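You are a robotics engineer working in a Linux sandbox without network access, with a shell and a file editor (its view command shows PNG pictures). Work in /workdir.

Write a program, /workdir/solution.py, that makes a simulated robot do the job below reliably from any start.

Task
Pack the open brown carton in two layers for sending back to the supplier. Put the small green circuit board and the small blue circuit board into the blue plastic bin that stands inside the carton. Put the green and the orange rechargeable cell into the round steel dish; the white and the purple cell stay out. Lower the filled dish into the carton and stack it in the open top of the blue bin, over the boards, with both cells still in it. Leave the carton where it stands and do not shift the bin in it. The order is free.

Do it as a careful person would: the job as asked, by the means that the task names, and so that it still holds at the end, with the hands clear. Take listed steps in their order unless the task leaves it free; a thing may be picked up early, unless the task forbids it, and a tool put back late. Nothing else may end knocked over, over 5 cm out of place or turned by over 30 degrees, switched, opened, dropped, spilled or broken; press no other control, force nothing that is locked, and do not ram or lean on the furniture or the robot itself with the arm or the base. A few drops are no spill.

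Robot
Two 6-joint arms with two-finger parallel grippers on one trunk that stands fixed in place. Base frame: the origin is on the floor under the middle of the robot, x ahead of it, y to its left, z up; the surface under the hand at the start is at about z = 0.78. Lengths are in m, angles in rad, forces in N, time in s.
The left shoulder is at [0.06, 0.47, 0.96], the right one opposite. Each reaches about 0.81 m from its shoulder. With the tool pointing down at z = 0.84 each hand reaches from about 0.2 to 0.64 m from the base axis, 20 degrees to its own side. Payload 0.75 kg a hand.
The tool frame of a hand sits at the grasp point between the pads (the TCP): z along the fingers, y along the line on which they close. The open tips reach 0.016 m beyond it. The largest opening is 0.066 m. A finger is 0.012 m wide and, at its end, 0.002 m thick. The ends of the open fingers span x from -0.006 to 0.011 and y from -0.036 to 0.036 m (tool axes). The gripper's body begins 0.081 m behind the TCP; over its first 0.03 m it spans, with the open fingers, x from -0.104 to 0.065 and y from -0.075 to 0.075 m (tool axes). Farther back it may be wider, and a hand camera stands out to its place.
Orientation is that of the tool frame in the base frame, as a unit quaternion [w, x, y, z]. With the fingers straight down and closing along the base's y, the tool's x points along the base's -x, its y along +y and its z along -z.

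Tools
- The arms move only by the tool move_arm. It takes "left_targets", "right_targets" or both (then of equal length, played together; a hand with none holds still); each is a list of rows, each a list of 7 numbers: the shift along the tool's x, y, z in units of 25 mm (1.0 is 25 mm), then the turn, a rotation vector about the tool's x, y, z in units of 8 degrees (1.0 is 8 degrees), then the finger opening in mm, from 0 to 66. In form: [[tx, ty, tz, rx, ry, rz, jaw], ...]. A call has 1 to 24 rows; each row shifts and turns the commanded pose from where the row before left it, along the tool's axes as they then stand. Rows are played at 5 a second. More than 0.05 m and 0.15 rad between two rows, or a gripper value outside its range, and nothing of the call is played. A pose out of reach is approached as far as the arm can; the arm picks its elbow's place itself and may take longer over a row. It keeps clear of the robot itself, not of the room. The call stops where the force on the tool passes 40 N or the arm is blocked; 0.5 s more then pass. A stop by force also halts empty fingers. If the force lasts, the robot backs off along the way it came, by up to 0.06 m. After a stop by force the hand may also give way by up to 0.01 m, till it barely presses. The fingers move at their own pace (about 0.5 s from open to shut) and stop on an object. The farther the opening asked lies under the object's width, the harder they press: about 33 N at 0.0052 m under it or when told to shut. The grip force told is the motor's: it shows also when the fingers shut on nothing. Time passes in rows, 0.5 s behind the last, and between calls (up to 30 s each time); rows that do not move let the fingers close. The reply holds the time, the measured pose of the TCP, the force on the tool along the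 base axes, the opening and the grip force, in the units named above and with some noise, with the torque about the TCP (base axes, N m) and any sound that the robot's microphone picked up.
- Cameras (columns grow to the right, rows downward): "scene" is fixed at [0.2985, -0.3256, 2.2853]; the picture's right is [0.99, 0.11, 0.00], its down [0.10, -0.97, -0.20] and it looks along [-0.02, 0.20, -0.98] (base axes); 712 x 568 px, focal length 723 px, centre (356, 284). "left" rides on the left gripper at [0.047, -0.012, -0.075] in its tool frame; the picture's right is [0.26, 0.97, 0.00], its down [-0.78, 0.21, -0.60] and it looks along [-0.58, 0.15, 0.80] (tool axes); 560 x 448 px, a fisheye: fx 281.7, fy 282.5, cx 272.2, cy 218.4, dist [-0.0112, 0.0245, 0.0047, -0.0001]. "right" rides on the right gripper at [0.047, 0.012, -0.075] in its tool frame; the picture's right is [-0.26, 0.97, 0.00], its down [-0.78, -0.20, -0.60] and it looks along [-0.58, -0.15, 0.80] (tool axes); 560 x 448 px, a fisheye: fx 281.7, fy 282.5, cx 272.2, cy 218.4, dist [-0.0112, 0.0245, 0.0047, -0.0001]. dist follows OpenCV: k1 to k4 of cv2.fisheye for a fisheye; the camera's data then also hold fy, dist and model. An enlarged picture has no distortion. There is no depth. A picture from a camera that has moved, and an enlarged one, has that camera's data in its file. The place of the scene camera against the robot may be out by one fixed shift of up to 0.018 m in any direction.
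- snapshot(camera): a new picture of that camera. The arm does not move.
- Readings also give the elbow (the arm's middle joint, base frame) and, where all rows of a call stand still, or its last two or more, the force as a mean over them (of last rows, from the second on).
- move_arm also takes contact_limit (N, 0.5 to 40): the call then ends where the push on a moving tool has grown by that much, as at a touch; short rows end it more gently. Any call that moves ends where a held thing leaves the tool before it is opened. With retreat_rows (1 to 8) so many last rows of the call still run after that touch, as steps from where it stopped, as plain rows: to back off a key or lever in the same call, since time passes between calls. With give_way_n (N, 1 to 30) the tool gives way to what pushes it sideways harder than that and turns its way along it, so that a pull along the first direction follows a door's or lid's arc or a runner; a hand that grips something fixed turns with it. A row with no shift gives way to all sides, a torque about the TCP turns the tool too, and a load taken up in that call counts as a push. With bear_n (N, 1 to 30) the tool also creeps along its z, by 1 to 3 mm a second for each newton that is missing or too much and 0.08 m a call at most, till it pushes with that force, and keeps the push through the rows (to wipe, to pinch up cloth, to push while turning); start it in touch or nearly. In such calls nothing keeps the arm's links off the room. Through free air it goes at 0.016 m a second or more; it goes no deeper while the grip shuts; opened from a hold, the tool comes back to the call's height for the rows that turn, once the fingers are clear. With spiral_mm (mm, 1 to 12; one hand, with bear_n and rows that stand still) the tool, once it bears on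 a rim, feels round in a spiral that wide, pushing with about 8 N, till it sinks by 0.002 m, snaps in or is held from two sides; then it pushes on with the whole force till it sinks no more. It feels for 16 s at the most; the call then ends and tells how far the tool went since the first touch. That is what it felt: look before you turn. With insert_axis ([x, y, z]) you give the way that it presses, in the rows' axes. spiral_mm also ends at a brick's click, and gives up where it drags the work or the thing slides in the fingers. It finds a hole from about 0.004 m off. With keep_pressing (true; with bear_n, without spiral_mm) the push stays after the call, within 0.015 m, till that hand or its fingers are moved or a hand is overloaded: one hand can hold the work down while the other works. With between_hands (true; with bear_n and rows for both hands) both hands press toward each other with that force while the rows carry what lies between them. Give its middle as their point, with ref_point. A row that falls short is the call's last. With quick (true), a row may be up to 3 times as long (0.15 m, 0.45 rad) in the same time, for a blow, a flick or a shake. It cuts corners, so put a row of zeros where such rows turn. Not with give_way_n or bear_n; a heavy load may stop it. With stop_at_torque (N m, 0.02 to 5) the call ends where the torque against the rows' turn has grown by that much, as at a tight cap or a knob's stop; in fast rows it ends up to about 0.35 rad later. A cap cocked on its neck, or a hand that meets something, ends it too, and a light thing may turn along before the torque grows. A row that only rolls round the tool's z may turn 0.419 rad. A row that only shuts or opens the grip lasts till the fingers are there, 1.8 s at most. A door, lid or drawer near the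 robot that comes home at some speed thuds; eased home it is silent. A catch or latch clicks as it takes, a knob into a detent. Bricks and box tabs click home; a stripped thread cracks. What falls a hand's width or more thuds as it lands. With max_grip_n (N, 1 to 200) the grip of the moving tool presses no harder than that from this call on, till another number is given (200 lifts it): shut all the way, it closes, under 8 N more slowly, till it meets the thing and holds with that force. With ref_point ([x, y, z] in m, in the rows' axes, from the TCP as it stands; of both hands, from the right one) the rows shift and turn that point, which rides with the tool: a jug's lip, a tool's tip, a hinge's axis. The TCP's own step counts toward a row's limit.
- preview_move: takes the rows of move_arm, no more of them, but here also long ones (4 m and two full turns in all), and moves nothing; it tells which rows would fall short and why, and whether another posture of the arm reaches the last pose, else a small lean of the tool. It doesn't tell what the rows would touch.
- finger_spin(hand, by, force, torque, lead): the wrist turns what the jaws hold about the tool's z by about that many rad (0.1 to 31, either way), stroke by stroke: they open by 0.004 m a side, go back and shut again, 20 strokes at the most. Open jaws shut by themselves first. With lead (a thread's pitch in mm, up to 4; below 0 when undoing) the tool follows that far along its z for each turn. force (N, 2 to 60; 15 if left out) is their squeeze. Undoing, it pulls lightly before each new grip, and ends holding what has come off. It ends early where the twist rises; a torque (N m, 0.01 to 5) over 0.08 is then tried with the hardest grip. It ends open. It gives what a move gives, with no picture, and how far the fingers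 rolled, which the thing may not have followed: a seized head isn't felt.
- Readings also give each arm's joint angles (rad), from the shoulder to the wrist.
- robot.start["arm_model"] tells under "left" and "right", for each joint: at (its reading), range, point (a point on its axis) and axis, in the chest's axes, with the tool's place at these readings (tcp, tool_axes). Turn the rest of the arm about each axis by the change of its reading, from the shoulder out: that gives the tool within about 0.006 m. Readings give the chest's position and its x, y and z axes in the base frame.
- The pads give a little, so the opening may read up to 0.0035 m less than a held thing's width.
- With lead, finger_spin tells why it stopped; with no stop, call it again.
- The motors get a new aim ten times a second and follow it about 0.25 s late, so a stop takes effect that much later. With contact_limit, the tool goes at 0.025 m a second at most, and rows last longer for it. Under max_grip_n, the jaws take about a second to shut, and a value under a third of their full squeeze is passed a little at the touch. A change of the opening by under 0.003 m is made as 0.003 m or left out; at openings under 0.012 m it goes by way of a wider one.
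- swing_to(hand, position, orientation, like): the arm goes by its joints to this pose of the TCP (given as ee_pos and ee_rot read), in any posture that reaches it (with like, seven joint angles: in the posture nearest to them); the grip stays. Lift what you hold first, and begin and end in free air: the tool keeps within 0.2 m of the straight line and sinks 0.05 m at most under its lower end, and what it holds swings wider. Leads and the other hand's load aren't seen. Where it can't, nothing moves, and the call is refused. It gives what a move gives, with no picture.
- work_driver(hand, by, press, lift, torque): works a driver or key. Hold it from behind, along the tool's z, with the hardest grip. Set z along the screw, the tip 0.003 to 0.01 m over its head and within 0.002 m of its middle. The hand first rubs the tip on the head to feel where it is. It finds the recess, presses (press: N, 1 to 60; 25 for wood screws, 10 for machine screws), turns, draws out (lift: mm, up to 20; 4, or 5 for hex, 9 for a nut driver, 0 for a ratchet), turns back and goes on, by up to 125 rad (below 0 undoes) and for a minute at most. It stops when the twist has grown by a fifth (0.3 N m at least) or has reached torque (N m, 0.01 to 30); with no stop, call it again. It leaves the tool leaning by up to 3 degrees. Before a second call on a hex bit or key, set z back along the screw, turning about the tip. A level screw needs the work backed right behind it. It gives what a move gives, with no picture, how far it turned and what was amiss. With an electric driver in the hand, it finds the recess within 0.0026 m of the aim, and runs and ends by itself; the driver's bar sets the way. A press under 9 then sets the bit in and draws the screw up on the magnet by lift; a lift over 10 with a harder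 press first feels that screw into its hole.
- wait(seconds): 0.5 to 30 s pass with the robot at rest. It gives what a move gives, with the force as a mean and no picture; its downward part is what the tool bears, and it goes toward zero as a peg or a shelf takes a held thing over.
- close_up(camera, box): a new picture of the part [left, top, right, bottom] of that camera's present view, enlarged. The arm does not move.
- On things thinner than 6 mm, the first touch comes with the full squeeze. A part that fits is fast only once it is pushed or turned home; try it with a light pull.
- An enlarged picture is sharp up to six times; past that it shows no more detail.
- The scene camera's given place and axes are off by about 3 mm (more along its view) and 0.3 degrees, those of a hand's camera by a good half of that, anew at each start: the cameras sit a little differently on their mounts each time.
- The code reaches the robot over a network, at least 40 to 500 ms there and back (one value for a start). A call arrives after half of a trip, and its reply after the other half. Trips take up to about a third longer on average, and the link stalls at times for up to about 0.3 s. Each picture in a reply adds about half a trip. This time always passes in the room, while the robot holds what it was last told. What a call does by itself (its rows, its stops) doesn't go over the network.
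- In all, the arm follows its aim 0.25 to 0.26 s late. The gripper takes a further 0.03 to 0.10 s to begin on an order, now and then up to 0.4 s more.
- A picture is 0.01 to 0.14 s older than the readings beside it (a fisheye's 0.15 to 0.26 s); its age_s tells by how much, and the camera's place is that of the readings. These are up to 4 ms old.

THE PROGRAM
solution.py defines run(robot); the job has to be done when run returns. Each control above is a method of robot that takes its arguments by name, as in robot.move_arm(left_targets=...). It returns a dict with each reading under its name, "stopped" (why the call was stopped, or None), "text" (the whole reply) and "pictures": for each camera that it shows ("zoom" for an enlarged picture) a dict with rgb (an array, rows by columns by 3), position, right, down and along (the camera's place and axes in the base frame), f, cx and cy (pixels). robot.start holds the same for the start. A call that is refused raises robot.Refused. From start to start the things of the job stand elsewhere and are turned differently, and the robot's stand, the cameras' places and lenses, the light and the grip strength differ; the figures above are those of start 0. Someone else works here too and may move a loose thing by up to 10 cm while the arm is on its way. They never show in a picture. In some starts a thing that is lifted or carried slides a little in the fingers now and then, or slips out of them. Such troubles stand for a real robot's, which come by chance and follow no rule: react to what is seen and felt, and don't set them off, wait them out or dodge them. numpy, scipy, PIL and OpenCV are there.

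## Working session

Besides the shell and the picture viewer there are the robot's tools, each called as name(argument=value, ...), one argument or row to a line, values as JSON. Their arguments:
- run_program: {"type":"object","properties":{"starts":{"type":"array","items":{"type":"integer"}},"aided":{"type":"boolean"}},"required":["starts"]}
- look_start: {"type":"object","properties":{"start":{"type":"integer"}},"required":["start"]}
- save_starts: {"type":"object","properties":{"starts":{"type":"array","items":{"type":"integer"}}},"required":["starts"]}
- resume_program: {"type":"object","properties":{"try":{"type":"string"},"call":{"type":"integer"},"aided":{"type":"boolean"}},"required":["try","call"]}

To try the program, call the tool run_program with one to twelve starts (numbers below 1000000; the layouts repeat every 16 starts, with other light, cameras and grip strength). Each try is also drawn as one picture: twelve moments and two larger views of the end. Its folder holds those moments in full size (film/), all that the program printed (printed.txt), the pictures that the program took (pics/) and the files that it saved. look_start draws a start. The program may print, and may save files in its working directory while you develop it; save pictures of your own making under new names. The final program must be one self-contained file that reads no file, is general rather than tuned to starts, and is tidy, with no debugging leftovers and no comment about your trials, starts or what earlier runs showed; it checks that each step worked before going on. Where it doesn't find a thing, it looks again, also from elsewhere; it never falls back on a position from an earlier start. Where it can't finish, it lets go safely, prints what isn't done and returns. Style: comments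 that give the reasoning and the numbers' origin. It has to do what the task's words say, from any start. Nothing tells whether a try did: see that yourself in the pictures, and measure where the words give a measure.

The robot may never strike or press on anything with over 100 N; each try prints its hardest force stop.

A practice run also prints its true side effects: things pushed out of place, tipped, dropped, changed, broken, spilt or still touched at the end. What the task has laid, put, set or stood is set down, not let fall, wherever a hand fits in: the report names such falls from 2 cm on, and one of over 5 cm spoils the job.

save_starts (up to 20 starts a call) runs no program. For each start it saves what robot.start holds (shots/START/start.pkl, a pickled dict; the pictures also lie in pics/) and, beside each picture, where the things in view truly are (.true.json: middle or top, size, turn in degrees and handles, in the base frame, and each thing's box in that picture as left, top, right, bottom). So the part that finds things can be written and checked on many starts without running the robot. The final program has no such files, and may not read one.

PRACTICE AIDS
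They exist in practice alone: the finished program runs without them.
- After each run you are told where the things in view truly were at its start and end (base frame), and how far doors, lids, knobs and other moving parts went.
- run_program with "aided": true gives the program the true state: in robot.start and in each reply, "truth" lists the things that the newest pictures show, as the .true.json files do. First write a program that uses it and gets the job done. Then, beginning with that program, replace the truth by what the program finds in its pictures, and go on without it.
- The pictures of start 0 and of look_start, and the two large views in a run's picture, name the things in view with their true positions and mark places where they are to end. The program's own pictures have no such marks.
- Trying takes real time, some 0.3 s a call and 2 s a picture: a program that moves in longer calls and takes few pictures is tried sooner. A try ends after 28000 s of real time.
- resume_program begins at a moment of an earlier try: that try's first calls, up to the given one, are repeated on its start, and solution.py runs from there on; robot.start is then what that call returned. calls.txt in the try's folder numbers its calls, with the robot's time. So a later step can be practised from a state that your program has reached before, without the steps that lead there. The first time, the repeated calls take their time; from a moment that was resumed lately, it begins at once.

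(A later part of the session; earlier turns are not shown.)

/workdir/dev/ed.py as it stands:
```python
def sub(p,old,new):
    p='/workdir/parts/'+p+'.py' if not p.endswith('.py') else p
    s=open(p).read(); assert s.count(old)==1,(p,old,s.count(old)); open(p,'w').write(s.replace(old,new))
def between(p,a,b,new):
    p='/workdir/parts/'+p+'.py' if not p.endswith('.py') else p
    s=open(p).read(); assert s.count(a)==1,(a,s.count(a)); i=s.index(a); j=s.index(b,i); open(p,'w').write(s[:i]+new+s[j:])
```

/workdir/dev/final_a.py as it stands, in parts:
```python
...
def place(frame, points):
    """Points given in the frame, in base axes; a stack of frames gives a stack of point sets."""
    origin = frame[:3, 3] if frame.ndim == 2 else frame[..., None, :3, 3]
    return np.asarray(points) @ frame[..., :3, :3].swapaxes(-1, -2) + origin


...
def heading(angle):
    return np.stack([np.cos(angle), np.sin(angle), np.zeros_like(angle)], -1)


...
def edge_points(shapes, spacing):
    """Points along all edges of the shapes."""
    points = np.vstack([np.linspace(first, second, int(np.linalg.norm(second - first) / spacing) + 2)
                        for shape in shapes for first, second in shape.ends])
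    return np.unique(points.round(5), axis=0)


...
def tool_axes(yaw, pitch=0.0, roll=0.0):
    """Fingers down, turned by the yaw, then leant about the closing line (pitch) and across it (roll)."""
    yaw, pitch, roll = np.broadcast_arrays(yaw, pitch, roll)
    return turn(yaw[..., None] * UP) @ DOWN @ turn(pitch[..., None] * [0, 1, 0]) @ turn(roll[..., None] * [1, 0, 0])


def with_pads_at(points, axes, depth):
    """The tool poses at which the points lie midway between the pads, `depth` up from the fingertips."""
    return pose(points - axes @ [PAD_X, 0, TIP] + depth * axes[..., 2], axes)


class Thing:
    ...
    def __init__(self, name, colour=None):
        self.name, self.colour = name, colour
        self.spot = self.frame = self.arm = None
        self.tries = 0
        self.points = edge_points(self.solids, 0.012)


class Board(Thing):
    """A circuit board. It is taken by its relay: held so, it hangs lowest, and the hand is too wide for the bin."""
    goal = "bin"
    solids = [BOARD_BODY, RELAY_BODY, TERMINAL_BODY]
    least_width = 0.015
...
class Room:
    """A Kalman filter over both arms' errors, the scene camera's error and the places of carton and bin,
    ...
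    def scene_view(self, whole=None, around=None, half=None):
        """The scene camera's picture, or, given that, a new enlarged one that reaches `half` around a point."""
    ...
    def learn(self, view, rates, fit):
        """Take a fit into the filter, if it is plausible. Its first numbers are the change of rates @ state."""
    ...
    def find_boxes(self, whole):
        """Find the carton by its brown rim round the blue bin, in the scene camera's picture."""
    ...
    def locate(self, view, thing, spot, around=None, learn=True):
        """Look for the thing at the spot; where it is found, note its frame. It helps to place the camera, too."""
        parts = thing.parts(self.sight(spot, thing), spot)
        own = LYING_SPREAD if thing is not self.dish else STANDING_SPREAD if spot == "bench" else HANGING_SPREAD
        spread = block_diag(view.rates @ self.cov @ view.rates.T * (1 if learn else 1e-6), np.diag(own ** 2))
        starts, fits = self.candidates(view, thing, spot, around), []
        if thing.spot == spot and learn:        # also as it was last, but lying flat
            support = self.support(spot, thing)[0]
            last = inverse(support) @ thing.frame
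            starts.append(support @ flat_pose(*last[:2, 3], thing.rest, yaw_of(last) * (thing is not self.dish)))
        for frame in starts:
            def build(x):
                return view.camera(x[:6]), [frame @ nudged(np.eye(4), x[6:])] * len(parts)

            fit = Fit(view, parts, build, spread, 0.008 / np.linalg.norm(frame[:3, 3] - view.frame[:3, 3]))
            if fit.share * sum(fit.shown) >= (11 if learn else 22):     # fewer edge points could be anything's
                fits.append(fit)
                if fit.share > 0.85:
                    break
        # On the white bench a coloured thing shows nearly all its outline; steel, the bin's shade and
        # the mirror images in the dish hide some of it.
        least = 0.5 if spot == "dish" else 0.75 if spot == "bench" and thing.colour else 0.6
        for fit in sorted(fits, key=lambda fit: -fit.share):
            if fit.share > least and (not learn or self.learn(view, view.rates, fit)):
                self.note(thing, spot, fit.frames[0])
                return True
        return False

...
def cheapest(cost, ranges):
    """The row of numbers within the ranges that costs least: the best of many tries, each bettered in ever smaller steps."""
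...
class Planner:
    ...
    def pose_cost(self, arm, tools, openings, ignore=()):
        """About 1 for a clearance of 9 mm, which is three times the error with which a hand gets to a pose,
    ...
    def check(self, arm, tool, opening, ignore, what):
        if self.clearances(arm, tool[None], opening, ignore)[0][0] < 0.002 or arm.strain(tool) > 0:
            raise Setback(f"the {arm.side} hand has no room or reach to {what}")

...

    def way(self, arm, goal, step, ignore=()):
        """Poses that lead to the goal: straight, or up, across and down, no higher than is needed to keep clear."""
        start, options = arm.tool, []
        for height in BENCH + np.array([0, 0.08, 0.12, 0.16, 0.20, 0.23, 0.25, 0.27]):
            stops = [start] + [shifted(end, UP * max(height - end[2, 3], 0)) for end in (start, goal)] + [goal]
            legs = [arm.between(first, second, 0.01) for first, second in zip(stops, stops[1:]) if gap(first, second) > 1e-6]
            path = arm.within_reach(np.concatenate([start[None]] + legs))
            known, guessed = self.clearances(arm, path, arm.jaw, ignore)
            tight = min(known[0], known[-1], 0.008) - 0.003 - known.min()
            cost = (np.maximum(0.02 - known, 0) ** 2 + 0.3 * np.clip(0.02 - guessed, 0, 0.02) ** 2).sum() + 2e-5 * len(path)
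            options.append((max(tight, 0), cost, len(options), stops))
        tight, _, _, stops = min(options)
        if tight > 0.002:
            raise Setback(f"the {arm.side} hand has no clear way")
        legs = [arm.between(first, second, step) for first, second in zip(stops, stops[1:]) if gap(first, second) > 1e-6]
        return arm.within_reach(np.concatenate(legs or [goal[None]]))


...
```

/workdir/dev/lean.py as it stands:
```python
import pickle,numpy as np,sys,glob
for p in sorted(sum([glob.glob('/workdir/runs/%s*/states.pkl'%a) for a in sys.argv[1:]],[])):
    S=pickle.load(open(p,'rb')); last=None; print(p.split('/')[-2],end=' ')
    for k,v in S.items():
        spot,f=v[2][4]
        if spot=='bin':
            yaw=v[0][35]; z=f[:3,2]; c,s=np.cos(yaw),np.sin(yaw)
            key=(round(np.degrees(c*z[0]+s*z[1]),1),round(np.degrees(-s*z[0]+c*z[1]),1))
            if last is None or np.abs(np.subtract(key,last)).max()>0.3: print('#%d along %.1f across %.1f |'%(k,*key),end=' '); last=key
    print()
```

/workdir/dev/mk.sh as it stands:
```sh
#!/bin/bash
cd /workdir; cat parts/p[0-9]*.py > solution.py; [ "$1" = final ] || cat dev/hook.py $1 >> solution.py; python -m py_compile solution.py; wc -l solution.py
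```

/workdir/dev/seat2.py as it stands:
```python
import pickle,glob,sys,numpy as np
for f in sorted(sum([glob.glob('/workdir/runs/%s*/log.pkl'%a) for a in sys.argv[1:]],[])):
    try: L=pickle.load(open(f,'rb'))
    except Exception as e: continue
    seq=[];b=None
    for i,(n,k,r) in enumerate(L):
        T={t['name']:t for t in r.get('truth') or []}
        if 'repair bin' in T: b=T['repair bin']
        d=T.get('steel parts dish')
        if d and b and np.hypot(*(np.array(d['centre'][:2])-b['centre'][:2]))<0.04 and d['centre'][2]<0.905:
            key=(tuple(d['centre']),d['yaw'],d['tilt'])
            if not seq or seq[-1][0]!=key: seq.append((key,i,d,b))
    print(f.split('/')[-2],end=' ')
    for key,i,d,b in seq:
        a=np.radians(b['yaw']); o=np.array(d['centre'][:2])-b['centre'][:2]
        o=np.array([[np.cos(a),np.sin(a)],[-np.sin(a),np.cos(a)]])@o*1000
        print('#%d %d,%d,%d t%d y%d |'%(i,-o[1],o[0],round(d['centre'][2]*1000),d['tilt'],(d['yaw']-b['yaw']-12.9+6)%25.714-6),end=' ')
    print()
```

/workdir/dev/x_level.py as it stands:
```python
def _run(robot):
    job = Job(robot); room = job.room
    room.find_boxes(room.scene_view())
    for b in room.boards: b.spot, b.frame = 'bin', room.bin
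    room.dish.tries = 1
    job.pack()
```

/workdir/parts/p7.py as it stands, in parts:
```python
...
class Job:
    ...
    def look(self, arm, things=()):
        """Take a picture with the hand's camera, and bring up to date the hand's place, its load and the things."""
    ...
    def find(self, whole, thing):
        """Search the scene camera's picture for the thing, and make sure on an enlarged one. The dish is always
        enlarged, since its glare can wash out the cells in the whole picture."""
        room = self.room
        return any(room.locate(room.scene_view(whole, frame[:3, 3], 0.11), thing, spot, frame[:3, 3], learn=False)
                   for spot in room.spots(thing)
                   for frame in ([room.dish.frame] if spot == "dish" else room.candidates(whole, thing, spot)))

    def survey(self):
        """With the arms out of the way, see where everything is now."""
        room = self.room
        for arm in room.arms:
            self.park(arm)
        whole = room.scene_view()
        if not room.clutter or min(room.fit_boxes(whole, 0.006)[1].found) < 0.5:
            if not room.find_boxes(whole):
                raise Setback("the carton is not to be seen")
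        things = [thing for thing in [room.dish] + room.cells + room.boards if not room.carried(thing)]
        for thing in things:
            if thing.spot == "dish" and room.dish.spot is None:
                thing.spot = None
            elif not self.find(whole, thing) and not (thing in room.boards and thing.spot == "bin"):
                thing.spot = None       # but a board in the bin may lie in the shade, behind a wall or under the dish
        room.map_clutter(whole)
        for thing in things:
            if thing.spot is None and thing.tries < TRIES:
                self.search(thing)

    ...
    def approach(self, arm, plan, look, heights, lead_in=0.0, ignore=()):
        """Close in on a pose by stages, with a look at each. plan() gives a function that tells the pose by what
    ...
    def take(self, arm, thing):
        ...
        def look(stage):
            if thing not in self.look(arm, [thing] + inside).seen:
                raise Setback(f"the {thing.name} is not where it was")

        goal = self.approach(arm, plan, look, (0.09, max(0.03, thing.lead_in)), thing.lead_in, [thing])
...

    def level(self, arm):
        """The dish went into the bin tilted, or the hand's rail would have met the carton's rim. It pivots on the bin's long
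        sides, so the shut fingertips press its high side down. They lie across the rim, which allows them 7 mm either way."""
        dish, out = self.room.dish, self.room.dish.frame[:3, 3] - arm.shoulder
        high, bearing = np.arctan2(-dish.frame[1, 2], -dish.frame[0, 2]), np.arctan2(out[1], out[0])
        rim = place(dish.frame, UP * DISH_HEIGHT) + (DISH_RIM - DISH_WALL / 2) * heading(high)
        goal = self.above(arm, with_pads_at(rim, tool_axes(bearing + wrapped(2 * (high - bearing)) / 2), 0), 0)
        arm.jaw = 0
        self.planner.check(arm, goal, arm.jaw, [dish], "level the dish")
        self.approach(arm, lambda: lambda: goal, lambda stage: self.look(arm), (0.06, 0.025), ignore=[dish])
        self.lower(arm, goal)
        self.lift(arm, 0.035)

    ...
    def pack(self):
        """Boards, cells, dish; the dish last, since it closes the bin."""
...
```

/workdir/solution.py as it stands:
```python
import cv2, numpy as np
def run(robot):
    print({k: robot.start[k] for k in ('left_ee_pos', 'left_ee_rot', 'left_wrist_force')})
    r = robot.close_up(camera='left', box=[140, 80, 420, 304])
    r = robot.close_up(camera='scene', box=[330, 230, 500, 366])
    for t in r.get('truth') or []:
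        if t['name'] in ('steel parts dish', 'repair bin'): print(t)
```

```bash
cd /workdir; cat > /tmp/e.py <<'E'
exec(open('dev/ed.py').read())
sub('p5','''        self.tries = 0
        self.points = edge_points(self.solids, 0.012)
''','''        self.tries = 0
        self.missed = []        # where a hand came for it and did not see it
        self.points = edge_points(self.solids, 0.012)

    def ruled_out(self, frame):
        """Once may be chance; where it was missed twice, something else lies that looks like it from afar."""
        return sum(np.linalg.norm(frame[:3, 3] - point) < 0.03 for point in self.missed) >= 2
''')
sub('p5','''            if fit.share > least and (not learn or self.learn(view, view.rates, fit)):
''','''            if fit.share > least and (self.learn(view, view.rates, fit) if learn else not thing.ruled_out(fit.frames[0])):
''')
sub('p7','''            elif not self.find(whole, thing) and not (thing in room.boards and thing.spot == "bin"):
                thing.spot = None       # but a board in the bin may lie in the shade, behind a wall or under the dish
''','''            elif thing in room.boards and thing.spot == "bin":      # it may lie unseen, in the shade or behind a wall
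                if room.dish.spot != "bin":                         # and under the dish it can't get away
                    self.find(whole, thing)
            elif not self.find(whole, thing):
                thing.spot = None
''')
sub('p7','''            if thing not in self.look(arm, [thing] + inside).seen:
''','''            if thing not in self.look(arm, [thing] + inside).seen:
                thing.missed.append(thing.frame[:3, 3])
''')
between('p7','    def level(self, arm):','        self.approach(arm, lambda: lambda: goal','''    def level(self, arm):
        """The dish went into the bin tilted, or the hand's rail would have met the carton's rim.
        It pivots on the bin's long sides, so the shut fingertips press its high side down."""
        goal, arm.jaw = self.planner.press(arm), 0
''')
sub('p7','ignore=[dish])','ignore=[self.room.dish])')
sub('p6','''    def way(self, arm''','''    def press(self, arm):
        """The best tool pose for the shut fingertips on the high side of the dish's rim, at the height where
        that is level. They lie across the rim, which allows them 7 mm either way."""
        dish = self.room.dish
        high = np.arctan2(-dish.frame[1, 2], -dish.frame[0, 2])
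        rim = place(dish.frame, UP * DISH_HEIGHT) + (DISH_RIM - DISH_WALL / 2) * heading(high)

        def tools(numbers):     # which way round the hand is, its pitch and its roll
            return with_pads_at(rim, tool_axes(high + np.floor(numbers[:, 0]) * np.pi, numbers[:, 1], numbers[:, 2]), 0)

        def cost(numbers):      # pitched, the tips meet the rim with a slope, and push it aside
            return np.abs(numbers[:, 1:]) @ [1 / (10 * DEG), 1 / (20 * DEG)] + self.pose_cost(arm, tools(numbers), 0, [dish])

        tool = tools(cheapest(cost, [(0, 2), (-20 * DEG, 20 * DEG), (-25 * DEG, 25 * DEG)]))[0]
        self.check(arm, tool, 0, [dish], "level the dish")
        return tool

    def way(self, arm''')
E
cat dev/ed.py; python3 /tmp/e.py; grep -n -A10 "def level" parts/p7.py; dev/mk.sh dev/x_level.py
```

```text
def sub(p,old,new):
    p='/workdir/parts/'+p+'.py' if not p.endswith('.py') else p
    s=open(p).read(); assert s.count(old)==1,(p,old,s.count(old)); open(p,'w').write(s.replace(old,new))
def between(p,a,b,new):
    p='/workdir/parts/'+p+'.py' if not p.endswith('.py') else p
    s=open(p).read(); assert s.count(a)==1,(a,s.count(a)); i=s.index(a); j=s.index(b,i); open(p,'w').write(s[:i]+new+s[j:])
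243:    def level(self, arm):
244-        """The dish went into the bin tilted, or the hand's rail would have met the carton's rim.
245-        It pivots on the bin's long sides, so the shut fingertips press its high side down."""
246-        goal, arm.jaw = self.planner.press(arm), 0
247-        self.approach(arm, lambda: lambda: goal, lambda stage: self.look(arm), (0.06, 0.025), ignore=[self.room.dish])
248-        self.lower(arm, goal)
249-        self.lift(arm, 0.035)
250-
251-    @staticmethod
252-    def release_opening(arm):
253-        """The pads give by 3.5 mm, so this frees the thing by nearly 4 mm a side."""
1704 solution.py
```

resume_program(
  try="034_start211",
  call=230,
  aided=true,
)

```text
start 211: the program ran to its end; ended at 386 s after 49 calls; force stops 0; side effects: none; picture: runs/039_start211/film.png
truly, at the start (base frame, m): green relay board middle [0.257, 0.336, 0.791], turned 67.0 degrees; repair bin middle [0.34, -0.001, 0.846], turned -86.0 degrees; burnt blue relay board middle [0.326, 0.234, 0.791], turned -8.0 degrees; green rechargeable cell middle [0.425, -0.183, 0.787], turned -83.0 degrees; screw dish top [0.261, -0.229, 0.794], turned 4.0 degrees; orange rechargeable cell middle [0.433, -0.407, 0.787], turned 155.0 degrees; steel parts dish middle [0.261, -0.229, 0.801], turned 4.0 degrees; open carton middle [0.34, 0.0, 0.87], turned -3.0 degrees; large blue capacitor middle [0.53, 0.17, 0.822], turned -90.0 degrees; yellow capacitor discharger middle [0.541, 0.085, 0.788], turned -90.0 degrees; fresh carbon filter cassette middle [0.55, -0.07, 0.787], turned -90.0 degrees; power transistor middle [0.566, 0.02, 0.782], turned -90.0 degrees; white rechargeable cell middle [0.58, -0.29, 0.787],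 turned -90.0 degrees; purple rechargeable cell middle [0.58, -0.33, 0.787], turned -90.0 degrees
truly, at the end (base frame, m): green relay board middle [0.292, 0.012, 0.799], turned 91.0 degrees; repair bin middle [0.34, -0.001, 0.846], turned -86.0 degrees; green rechargeable cell middle [0.36, -0.049, 0.896], turned 110.0 degrees; screw dish top [0.343, -0.001, 0.889], turned 168.0 degrees; orange rechargeable cell middle [0.326, 0.047, 0.897], turned 115.0 degrees; steel parts dish middle [0.343, -0.001, 0.896], turned 168.0 degrees; red probe lead middle [0.337, 0.684, 0.787]; black probe lead middle [0.36, 0.711, 0.79]; flux brush middle [0.495, -0.453, 0.784], turned -90.0 degrees; soldering iron stand middle [0.575, 0.49, 0.808], turned -90.0 degrees; multimeter dial middle [0.443, 0.86, 0.812], turned to 0.0 degrees (shut 0.0, open 120.0); long-nose pliers middle [0.324, 0.891, 0.786], turned -90.0 degrees
truly, parts that move: multimeter dial turns from 0 (shut) to 120 (open) degrees: 0 at the start, 0 to 0 on the way, 0 at the end; test fan rotor turns from 0 (shut) to 360 (open) degrees: 0 at the start, 0 to 0 on the way, 0 at the end; multimeter light button slides from 0 (shut) to 2 (open) mm: -0 at the start, -0 to -0 on the way, -0 at the end
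```

```bash
cd /workdir; d=$(ls -d runs/039*); grep -vE "cell|board|False" $d/log.txt | cut -c1-200 | tail -16; python3 dev/lean.py 039; python3 dev/seat2.py 039; grep -n "snapshot" runs/034_start206/calls.txt | sed -n 36,60p | tr '\n' ';'; cat > dev/x_decoy.py <<'E'
def _run(robot):
    job = Job(robot); room = job.room
    room.find_boxes(room.scene_view())
    b = room.boards[1]; b.spot, b.frame = 'bin', room.bin
    room.dish.tries = 4
    job.pack()
E
dev/mk.sh dev/x_decoy.py
```

```text
356.5 #26 look left [ 377.4  200.6 1038.8] yaw 81 tilt 14.0 open 66.0 off [-0.9 -0.3  0.5  4.1 -1.8 -0. ] [ 2.1 -1.2 -0.6]
356.5 #26   boxes True ['128:0.91'] [345.2   3.5   1.  345.2   2.3   4. ]
359.7 #28 look left [ 174.7   60.7 1037.5] yaw 161 tilt 8.9 open 66.0 off [-1.5 -0.2  0.5  4.4 -2.  -0.8] []
359.7 #28   boxes True ['169:0.93'] [344.9   4.5   1.  344.8   3.4   4. ]
364.1 #31   locate dish bin True ['329:0.96'] [352.2   3.5 877.1] yaw 4 tilt 7.0 true [345.  -1. 896.] yaw 168.0 tilt 7 z [0.865, 0.928]
364.1 #33 plan level the dish [423.8  13.2 934.3] yaw -175 tilt 14.6 open 0 clear [ 25.1 127.4] strain -0.16
370.5 #35 look left [424.4  11.7 979.2] yaw -175 tilt 13.8 open 0.0 off [-1.5 -0.1  0.4  4.5 -1.7 -0.8] []
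370.5 #35   boxes True ['75:0.99'] [345.5   4.1   1.  345.4   3.    3.9]
372.4 #36 creep [3.8]
372.4 #37 look left [423.4  16.4 961.3] yaw -175 tilt 14.2 open 0.0 off [-1.4 -0.1  0.4  4.4 -1.9 -0.6] []
372.4 #37   boxes True ['72:0.99'] [345.5   4.1   1.  345.4   3.    3.9]
374.1 #38 creep [1.1]
375.3 #39 creep [3.5]
375.3 #39 lowered [-0.4 -0.3 -3.4] [4.1, -4.2, 6.7]
382.8 #43   locate dish bin True ['309:0.87'] [347.8   3.3 875.2] yaw 4 tilt 2.4 true [343.  -1. 896.] yaw 168.0 tilt 3 z [0.871, 0.922]
385.7 #46 jaw 0.011 0.011
039_start211 #11 along -7.0 across -0.1 | #44 along 2.3 across -0.4 | 
039_start211 #0 -4,0,896 t7 y9 | #39 -3,0,896 t2 y10 | #40 -2,0,896 t3 y9 | 
153:153 229.6 s snapshot;155:155 233.5 s snapshot;162:162 240.4 s snapshot;167:167 246.6 s snapshot;172:172 253.6 s snapshot;174:174 257.5 s snapshot;178:178 262.6 s snapshot;184:184 271.7 s snapshot;186:186 275.8 s snapshot;193:193 282.2 s snapshot;197:197 287.2 s snapshot;203:203 295.4 s snapshot;205:205 299.8 s snapshot;209:209 315.6 s snapshot;216:216 324.9 s snapshot;222:222 333.5 s snapshot;224:224 338.4 s snapshot;235:235 347.8 s snapshot;238:238 350.6 s snapshot;243:243 361.0 s snapshot;255:255 371.2 s snapshot;257:257 375.5 s snapshot;270:270 386.2 s snapshot;272:272 390.5 s snapshot;284:284 400.4 s snapshot;1704 solution.py
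```

resume_program(
  try="034_start206",
  call=242,
)

```text
start 206: the program ran to its end; ended at 480 s after 111 calls; force stops 0; side effects: none; picture: runs/040_start206/film.png
truly, at the start (base frame, m): green relay board middle [0.369, 0.323, 0.791], turned 75.0 degrees; repair bin middle [0.34, -0.001, 0.846], turned -86.0 degrees; burnt blue relay board middle [0.382, 0.179, 0.791], turned 23.0 degrees; green rechargeable cell middle [0.421, -0.163, 0.787], turned 166.0 degrees; screw dish top [0.282, -0.204, 0.794], turned -89.0 degrees; orange rechargeable cell middle [0.382, -0.351, 0.787], turned -87.0 degrees; steel parts dish middle [0.282, -0.204, 0.801], turned -89.0 degrees; open carton middle [0.34, 0.0, 0.87], turned -3.0 degrees; large blue capacitor middle [0.53, 0.17, 0.822], turned -90.0 degrees; power transistor middle [0.506, 0.02, 0.782], turned -90.0 degrees; yellow capacitor discharger middle [0.541, 0.085, 0.788], turned -90.0 degrees; power transistor middle [0.536, 0.02, 0.782], turned -90.0 degrees; fresh carbon filter cassette middle [0.55, -0.07, 0.787], turned -90.0 degrees; power transistor middle [0.566, 0.02, 0.782], turned -90.0 degrees
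truly, at the end (base frame, m): green relay board middle [0.38, -0.007, 0.799], turned -85.0 degrees; repair bin middle [0.34, -0.001, 0.846], turned -86.0 degrees; burnt blue relay board middle [0.294, -0.017, 0.799], turned -86.0 degrees; green rechargeable cell middle [0.336, 0.046, 0.894], turned 107.0 degrees; screw dish top [0.345, -0.001, 0.887], turned 111.0 degrees; orange rechargeable cell middle [0.374, 0.031, 0.894], turned -109.0 degrees; steel parts dish middle [0.345, -0.001, 0.894], turned 111.0 degrees; red probe lead middle [0.337, 0.684, 0.787]; black probe lead middle [0.36, 0.711, 0.79]; flux brush middle [0.495, -0.453, 0.784], turned -90.0 degrees; soldering iron stand middle [0.575, 0.49, 0.808], turned -90.0 degrees; multimeter dial middle [0.443, 0.86, 0.812], turned to 0.0 degrees (shut 0.0, open 120.0); red test probe middle [0.569, 0.695, 0.785], turned -90.0 degrees; long-nose pliers middle [0.324, 0.891, 0.786], turned -90.0 degrees
truly, parts that move: multimeter dial turns from 0 (shut) to 120 (open) degrees: 0 at the start, 0 to 0 on the way, 0 at the end; test fan rotor turns from 0 (shut) to 360 (open) degrees: 0 at the start, 0 to 0 on the way, 0 at the end; preheater dial turns from 0 (shut) to 140 (open) degrees: 0 at the start, 0 to 0 on the way, 0 at the end
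Setback: the green board is not to be seen
Not done: the green board is not in its place in the bin.
```

```bash
cd /workdir; d=$(ls -d runs/040*); grep -E "green board|PRINT|plan" $d/log.txt | cut -c1-150 | tail -50
```

```text
405.1 #47   locate green board bin False []  
407.2 #49   locate green board bench False ['20:0.00', '15:0.00', '20:0.00']  
407.2 #49   locate green board bin False []  
409.3 #51   locate green board bench False ['18:0.00', '15:0.00', '19:0.00']  
409.3 #51   locate green board bin False []  
411.4 #53   locate green board bench False ['16:0.00', '21:0.00', '16:0.00']  
411.4 #53   locate green board bin False []  
424.5 #62   locate green board bench False ['7:0.00', '7:0.00', '13:0.00']  
424.5 #62   locate green board bin False ['2:0.00']  
426.1 #64   locate green board bench False ['8:0.00', '8:0.00', '12:0.00']  
426.1 #64   locate green board bin False ['13:0.00', '20:0.00']  
429.3 #66   locate green board bench False ['14:0.00', '17:0.00', '17:0.00']  
429.3 #66   locate green board bin False []  
431.4 #68   locate green board bench False ['16:0.00', '20:0.00', '13:0.00']  
431.4 #68   locate green board bin False []  
433.5 #70   locate green board bench False ['15:0.00', '18:0.00', '18:0.00']  
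433.5 #70   locate green board bin False []  
435.7 #72   locate green board bench False ['14:0.00', '21:0.00', '18:0.00']  
435.7 #72   locate green board bin False []  
437.7 #73 PRINT Setback: the green board is not to be seen
437.7 #78   locate green board bench False ['88:0.00', '87:0.00', '56:0.09']  
437.7 #79   locate green board bench False ['80:0.00', '88:0.00', '57:0.07']  
437.7 #80   locate green board bench False ['80:0.00', '88:0.00', '57:0.09']  
437.7 #81   locate green board bin False ['3:0.00']  
437.7 #82   locate green board bin False ['33:0.00']  
445.4 #84   locate green board bench False ['39:0.08', '34:0.32', '39:0.38']  
445.4 #84   locate green board bin False []  
450.2 #86   locate green board bench False ['12:0.00', '8:0.00', '11:0.00']  
450.2 #86   locate green board bin False ['21:0.00', '18:0.06', '17:0.12']  
453.5 #88   locate green board bench False ['15:0.00', '21:0.00', '14:0.00']  
453.5 #88   locate green board bin False []  
455.6 #90   locate green board bench False ['19:0.00', '21:0.00', '18:0.00']  
455.6 #90   locate green board bin False []  
457.7 #92   locate green board bench False ['15:0.00', '21:0.00', '19:0.00']  
457.7 #92   locate green board bin False []  
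459.8 #94   locate green board bench False ['19:0.00', '20:0.00', '14:0.00']  
459.8 #94   locate green board bin False []  
466.6 #97   locate green board bench False ['7:0.00', '13:0.00', '13:0.00']  
466.6 #97   locate green board bin False ['14:0.00', '3:0.00']  
468.1 #99   locate green board bench False ['7:0.00', '12:0.00', '12:0.00']  
468.1 #99   locate green board bin False ['15:0.00', '20:0.00']  
471.3 #101   locate green board bench False ['18:0.00', '14:0.00', '17:0.00']  
471.3 #101   locate green board bin False []  
473.4 #103   locate green board bench False ['15:0.00', '20:0.00', '21:0.00']  
473.4 #103   locate green board bin False []  
475.5 #105   locate green board bench False ['18:0.00', '14:0.00', '21:0.00']  
475.5 #105   locate green board bin False []  
477.8 #107   locate green board bench False ['14:0.00', '20:0.00', '14:0.00']  
477.8 #107   locate green board bin False []  
479.9 #108 PRINT Not done: the green board is not in its place in the bin.
```

```bash
cd /workdir; grep -n "snapshot" runs/034_start206/calls.txt | sed -n 24,34p | tr '\n' ';'; sed -n 115,125p runs/034_start206/calls.txt | tr '\n' ';'; cat > dev/x_miss.py <<'E'
_loc = Room.locate
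def _miss(s, view, thing, spot, around=None, learn=True):
    if learn and thing.name == 'green cell' and len(thing.missed) < 2: return False
    return _loc(s, view, thing, spot, around, learn)
Room.locate = _miss
def _run(robot):
    job = Job(robot); room = job.room
    room.find_boxes(room.scene_view())
    for b in room.boards: b.spot, b.frame = 'bin', room.bin
    job.pack()
E
dev/mk.sh dev/x_miss.py
```

```text
104:104 158.7 s snapshot;110:110 167.3 s snapshot;112:112 173.2 s snapshot;119:119 180.4 s snapshot;121:121 182.6 s snapshot;123:123 185.7 s snapshot;125:125 189.5 s snapshot;132:132 198.0 s snapshot;136:136 202.9 s snapshot;141:141 209.9 s snapshot;143:143 215.5 s snapshot;115 175.5 s close_up;116 175.9 s close_up;117 176.3 s close_up;118 180.3 s move_arm;119 180.4 s snapshot;120 182.5 s move_arm;121 182.6 s snapshot;122 185.7 s move_arm;123 185.7 s snapshot;124 189.4 s move_arm;125 189.5 s snapshot;1708 solution.py
```

resume_program(
  try="034_start206",
  call=111,
)

```text
start 206: the program ran to its end; ended at 400 s after 165 calls; force stops 0; side effects: none; picture: runs/041_start206/film.png
truly, at the start (base frame, m): green relay board middle [0.369, 0.323, 0.791], turned 75.0 degrees; repair bin middle [0.34, -0.001, 0.846], turned -86.0 degrees; burnt blue relay board middle [0.382, 0.179, 0.791], turned 23.0 degrees; green rechargeable cell middle [0.421, -0.163, 0.787], turned 166.0 degrees; screw dish top [0.282, -0.204, 0.794], turned -89.0 degrees; orange rechargeable cell middle [0.382, -0.351, 0.787], turned -87.0 degrees; steel parts dish middle [0.282, -0.204, 0.801], turned -89.0 degrees; open carton middle [0.34, 0.0, 0.87], turned -3.0 degrees; large blue capacitor middle [0.53, 0.17, 0.822], turned -90.0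 degrees; power transistor middle [0.506, 0.02, 0.782], turned -90.0 degrees; yellow capacitor discharger middle [0.541, 0.085, 0.788], turned -90.0 degrees; power transistor middle [0.536, 0.02, 0.782], turned -90.0 degrees; fresh carbon filter cassette middle [0.55, -0.07, 0.787], turned -90.0 degrees; power transistor middle [0.566, 0.02, 0.782], turned -90.0 degrees
truly, at the end (base frame, m): green relay board middle [0.38, -0.007, 0.799], turned -85.0 degrees; repair bin middle [0.34, -0.001, 0.846], turned -86.0 degrees; burnt blue relay board middle [0.294, -0.017, 0.799], turned -86.0 degrees; green rechargeable cell middle [0.363, 0.034, 0.896], turned 65.0 degrees; screw dish top [0.348, 0.0, 0.888], turned 88.0 degrees; orange rechargeable cell middle [0.366, 0.048, 0.896], turned -113.0 degrees; steel parts dish middle [0.348, 0.0, 0.895], turned 88.0 degrees; red probe lead middle [0.337, 0.684, 0.787]; black probe lead middle [0.36, 0.711, 0.79]; flux brush middle [0.495, -0.453, 0.784], turned -90.0 degrees; soldering iron stand middle [0.575, 0.49, 0.808], turned -90.0 degrees; red test probe middle [0.569, 0.695, 0.785], turned -90.0 degrees
truly, parts that move: multimeter dial turns from 0 (shut) to 120 (open) degrees: 0 at the start, 0 to 0 on the way, 0 at the end; test fan rotor turns from 0 (shut) to 360 (open) degrees: 0 at the start, 0 to 0 on the way, 0 at the end; preheater dial turns from 0 (shut) to 140 (open) degrees: 0 at the start, 0 to 0 on the way, 0 at the end
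Setback: the green cell is not where it was
Setback: the green cell is not where it was
```

```bash
cd /workdir; d=$(ls -d runs/041*); grep -E "green cell|PRINT|plan" $d/log.txt | cut -c1-150 | head -50; python3 dev/lean.py 041
```

```text
176.7 #8   locate green cell bench True ['52:1.00'] [ 413.6 -175.2  787. ] yaw 76 tilt 0.0 
195.2 #21   locate green cell bench True ['52:1.00'] [ 420.8 -165.6  787. ] yaw 76 tilt 0.0 
195.2 #24 plan take the green cell [ 419.2 -171.9  796.9] yaw 76 tilt 13.5 open 34 clear [14.8 42.9] strain -0.33
204.0 #26 PRINT Setback: the green cell is not where it was
208.2 #30   locate green cell bench True ['51:1.00'] [ 421.8 -164.7  787. ] yaw 76 tilt 0.0 
208.2 #33 plan take the green cell [ 420.3 -171.   796.9] yaw 76 tilt 13.5 open 34 clear [14.8 41. ] strain -0.34
217.4 #35 PRINT Setback: the green cell is not where it was
221.6 #39   locate green cell bench False ['51:1.00']  
221.6 #40   locate green cell bench False ['25:0.36', '25:0.36', '39:0.49', '39:0.49', '32:0.59', '32:0.59']  
221.6 #41   locate green cell bench False ['26:0.31', '26:0.31', '39:0.44', '39:0.44', '32:0.59', '32:0.59']  
221.6 #42   locate green cell bench False ['51:1.00']  
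221.6 #43   locate green cell bench False ['26:0.35', '26:0.35', '39:0.46', '39:0.46', '32:0.59', '32:0.59']  
221.6 #44   locate green cell bench False ['26:0.35', '26:0.35', '39:0.44', '39:0.44', '32:0.59', '32:0.59']  
221.6 #45   locate green cell dish False []  
232.1 #50   locate green cell bench True ['18:0.94'] [ 421.5 -164.6  787. ] yaw 76 tilt 0.0 
236.2 #51 plan take the green cell [ 420.  -170.9  796.9] yaw 76 tilt 13.5 open 34 clear [14.8 44.9] strain -0.34
240.7 #53   locate green cell bench True ['32:1.00'] [ 420.8 -163.9  787. ] yaw 76 tilt 0.0 
245.7 #57   locate green cell bench True ['45:1.00'] [ 420.7 -164.2  787. ] yaw 76 tilt 0.0 
252.7 #62 plan set the green cell down [ 289.9 -206.4  811.2] yaw 160 tilt 13.1 open 24 clear [28.3 62.5] strain -0.55
272.0 #74   locate green cell dish True ['30:0.93'] [ 281.1 -203.2  801. ] yaw 160 tilt 0.0 
275.9 #78   locate green cell dish True ['52:1.00'] [ 283.8 -202.9  801. ] yaw 160 tilt 0.1 
275.9 #81 plan take the orange cell [ 386.3 -353.8  797. ] yaw -177 tilt 0.0 open 34 clear [56.7 78. ] strain -0.35
294.7 #92 plan set the orange cell down [ 277.6 -238.6  810.7] yaw 159 tilt 0.8 open 24 clear [10.6 38. ] strain -0.35
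297.8 #94   locate green cell dish True ['32:0.94'] [ 280.5 -203.2  801. ] yaw 160 tilt 0.0 
302.9 #98   locate green cell dish True ['27:0.93'] [ 280.8 -202.5  801. ] yaw 160 tilt 0.0 
315.8 #108   locate green cell dish True ['52:1.00'] [ 283.5 -202.8  801. ] yaw 160 tilt 0.1 
315.8 #111 plan take the dish [ 351.9 -201.4  810.9] yaw 97 tilt 21.0 open 26 clear [24.1 58.5] strain -0.58
321.6 #113   locate green cell dish True ['28:0.96'] [ 280.9 -202.7  801. ] yaw 160 tilt 0.2 
326.2 #117   locate green cell dish True ['31:0.39', '25:0.56', '30:0.70', '32:0.88'] [ 281.3 -202.8  800.9] yaw 160 tilt 0.1 
338.7 #125 plan set the dish down [276.8  -1.9 909.4] yaw -88 tilt 14.2 open 15 clear [ 9.2 20.7] strain -0.55
377.0 #147   locate green cell dish True ['52:0.92'] [363.4  33.3 896.7] yaw 157 tilt 4.6 
377.0 #148 plan level the dish [282.8  17.6 934.1] yaw 164 tilt 0.0 open 0 clear [33.2 62.5] strain -0.20
396.4 #160   locate green cell dish True ['52:0.87'] [364.6  33.2 898. ] yaw 157 tilt 1.0 
041_start206 #143 along 6.7 across -0.0 | #145 along 4.4 across -1.5 | #160 along 0.1 across -1.0 | 
```

```bash
cd /workdir; dev/mk.sh final; cp solution.py dev/final_b.py; python3 -m pyflakes solution.py 2>&1 | head; awk 'length>135' solution.py | wc -l
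```

```text
1630 solution.py
python3.13: No module named pyflakes
0
```

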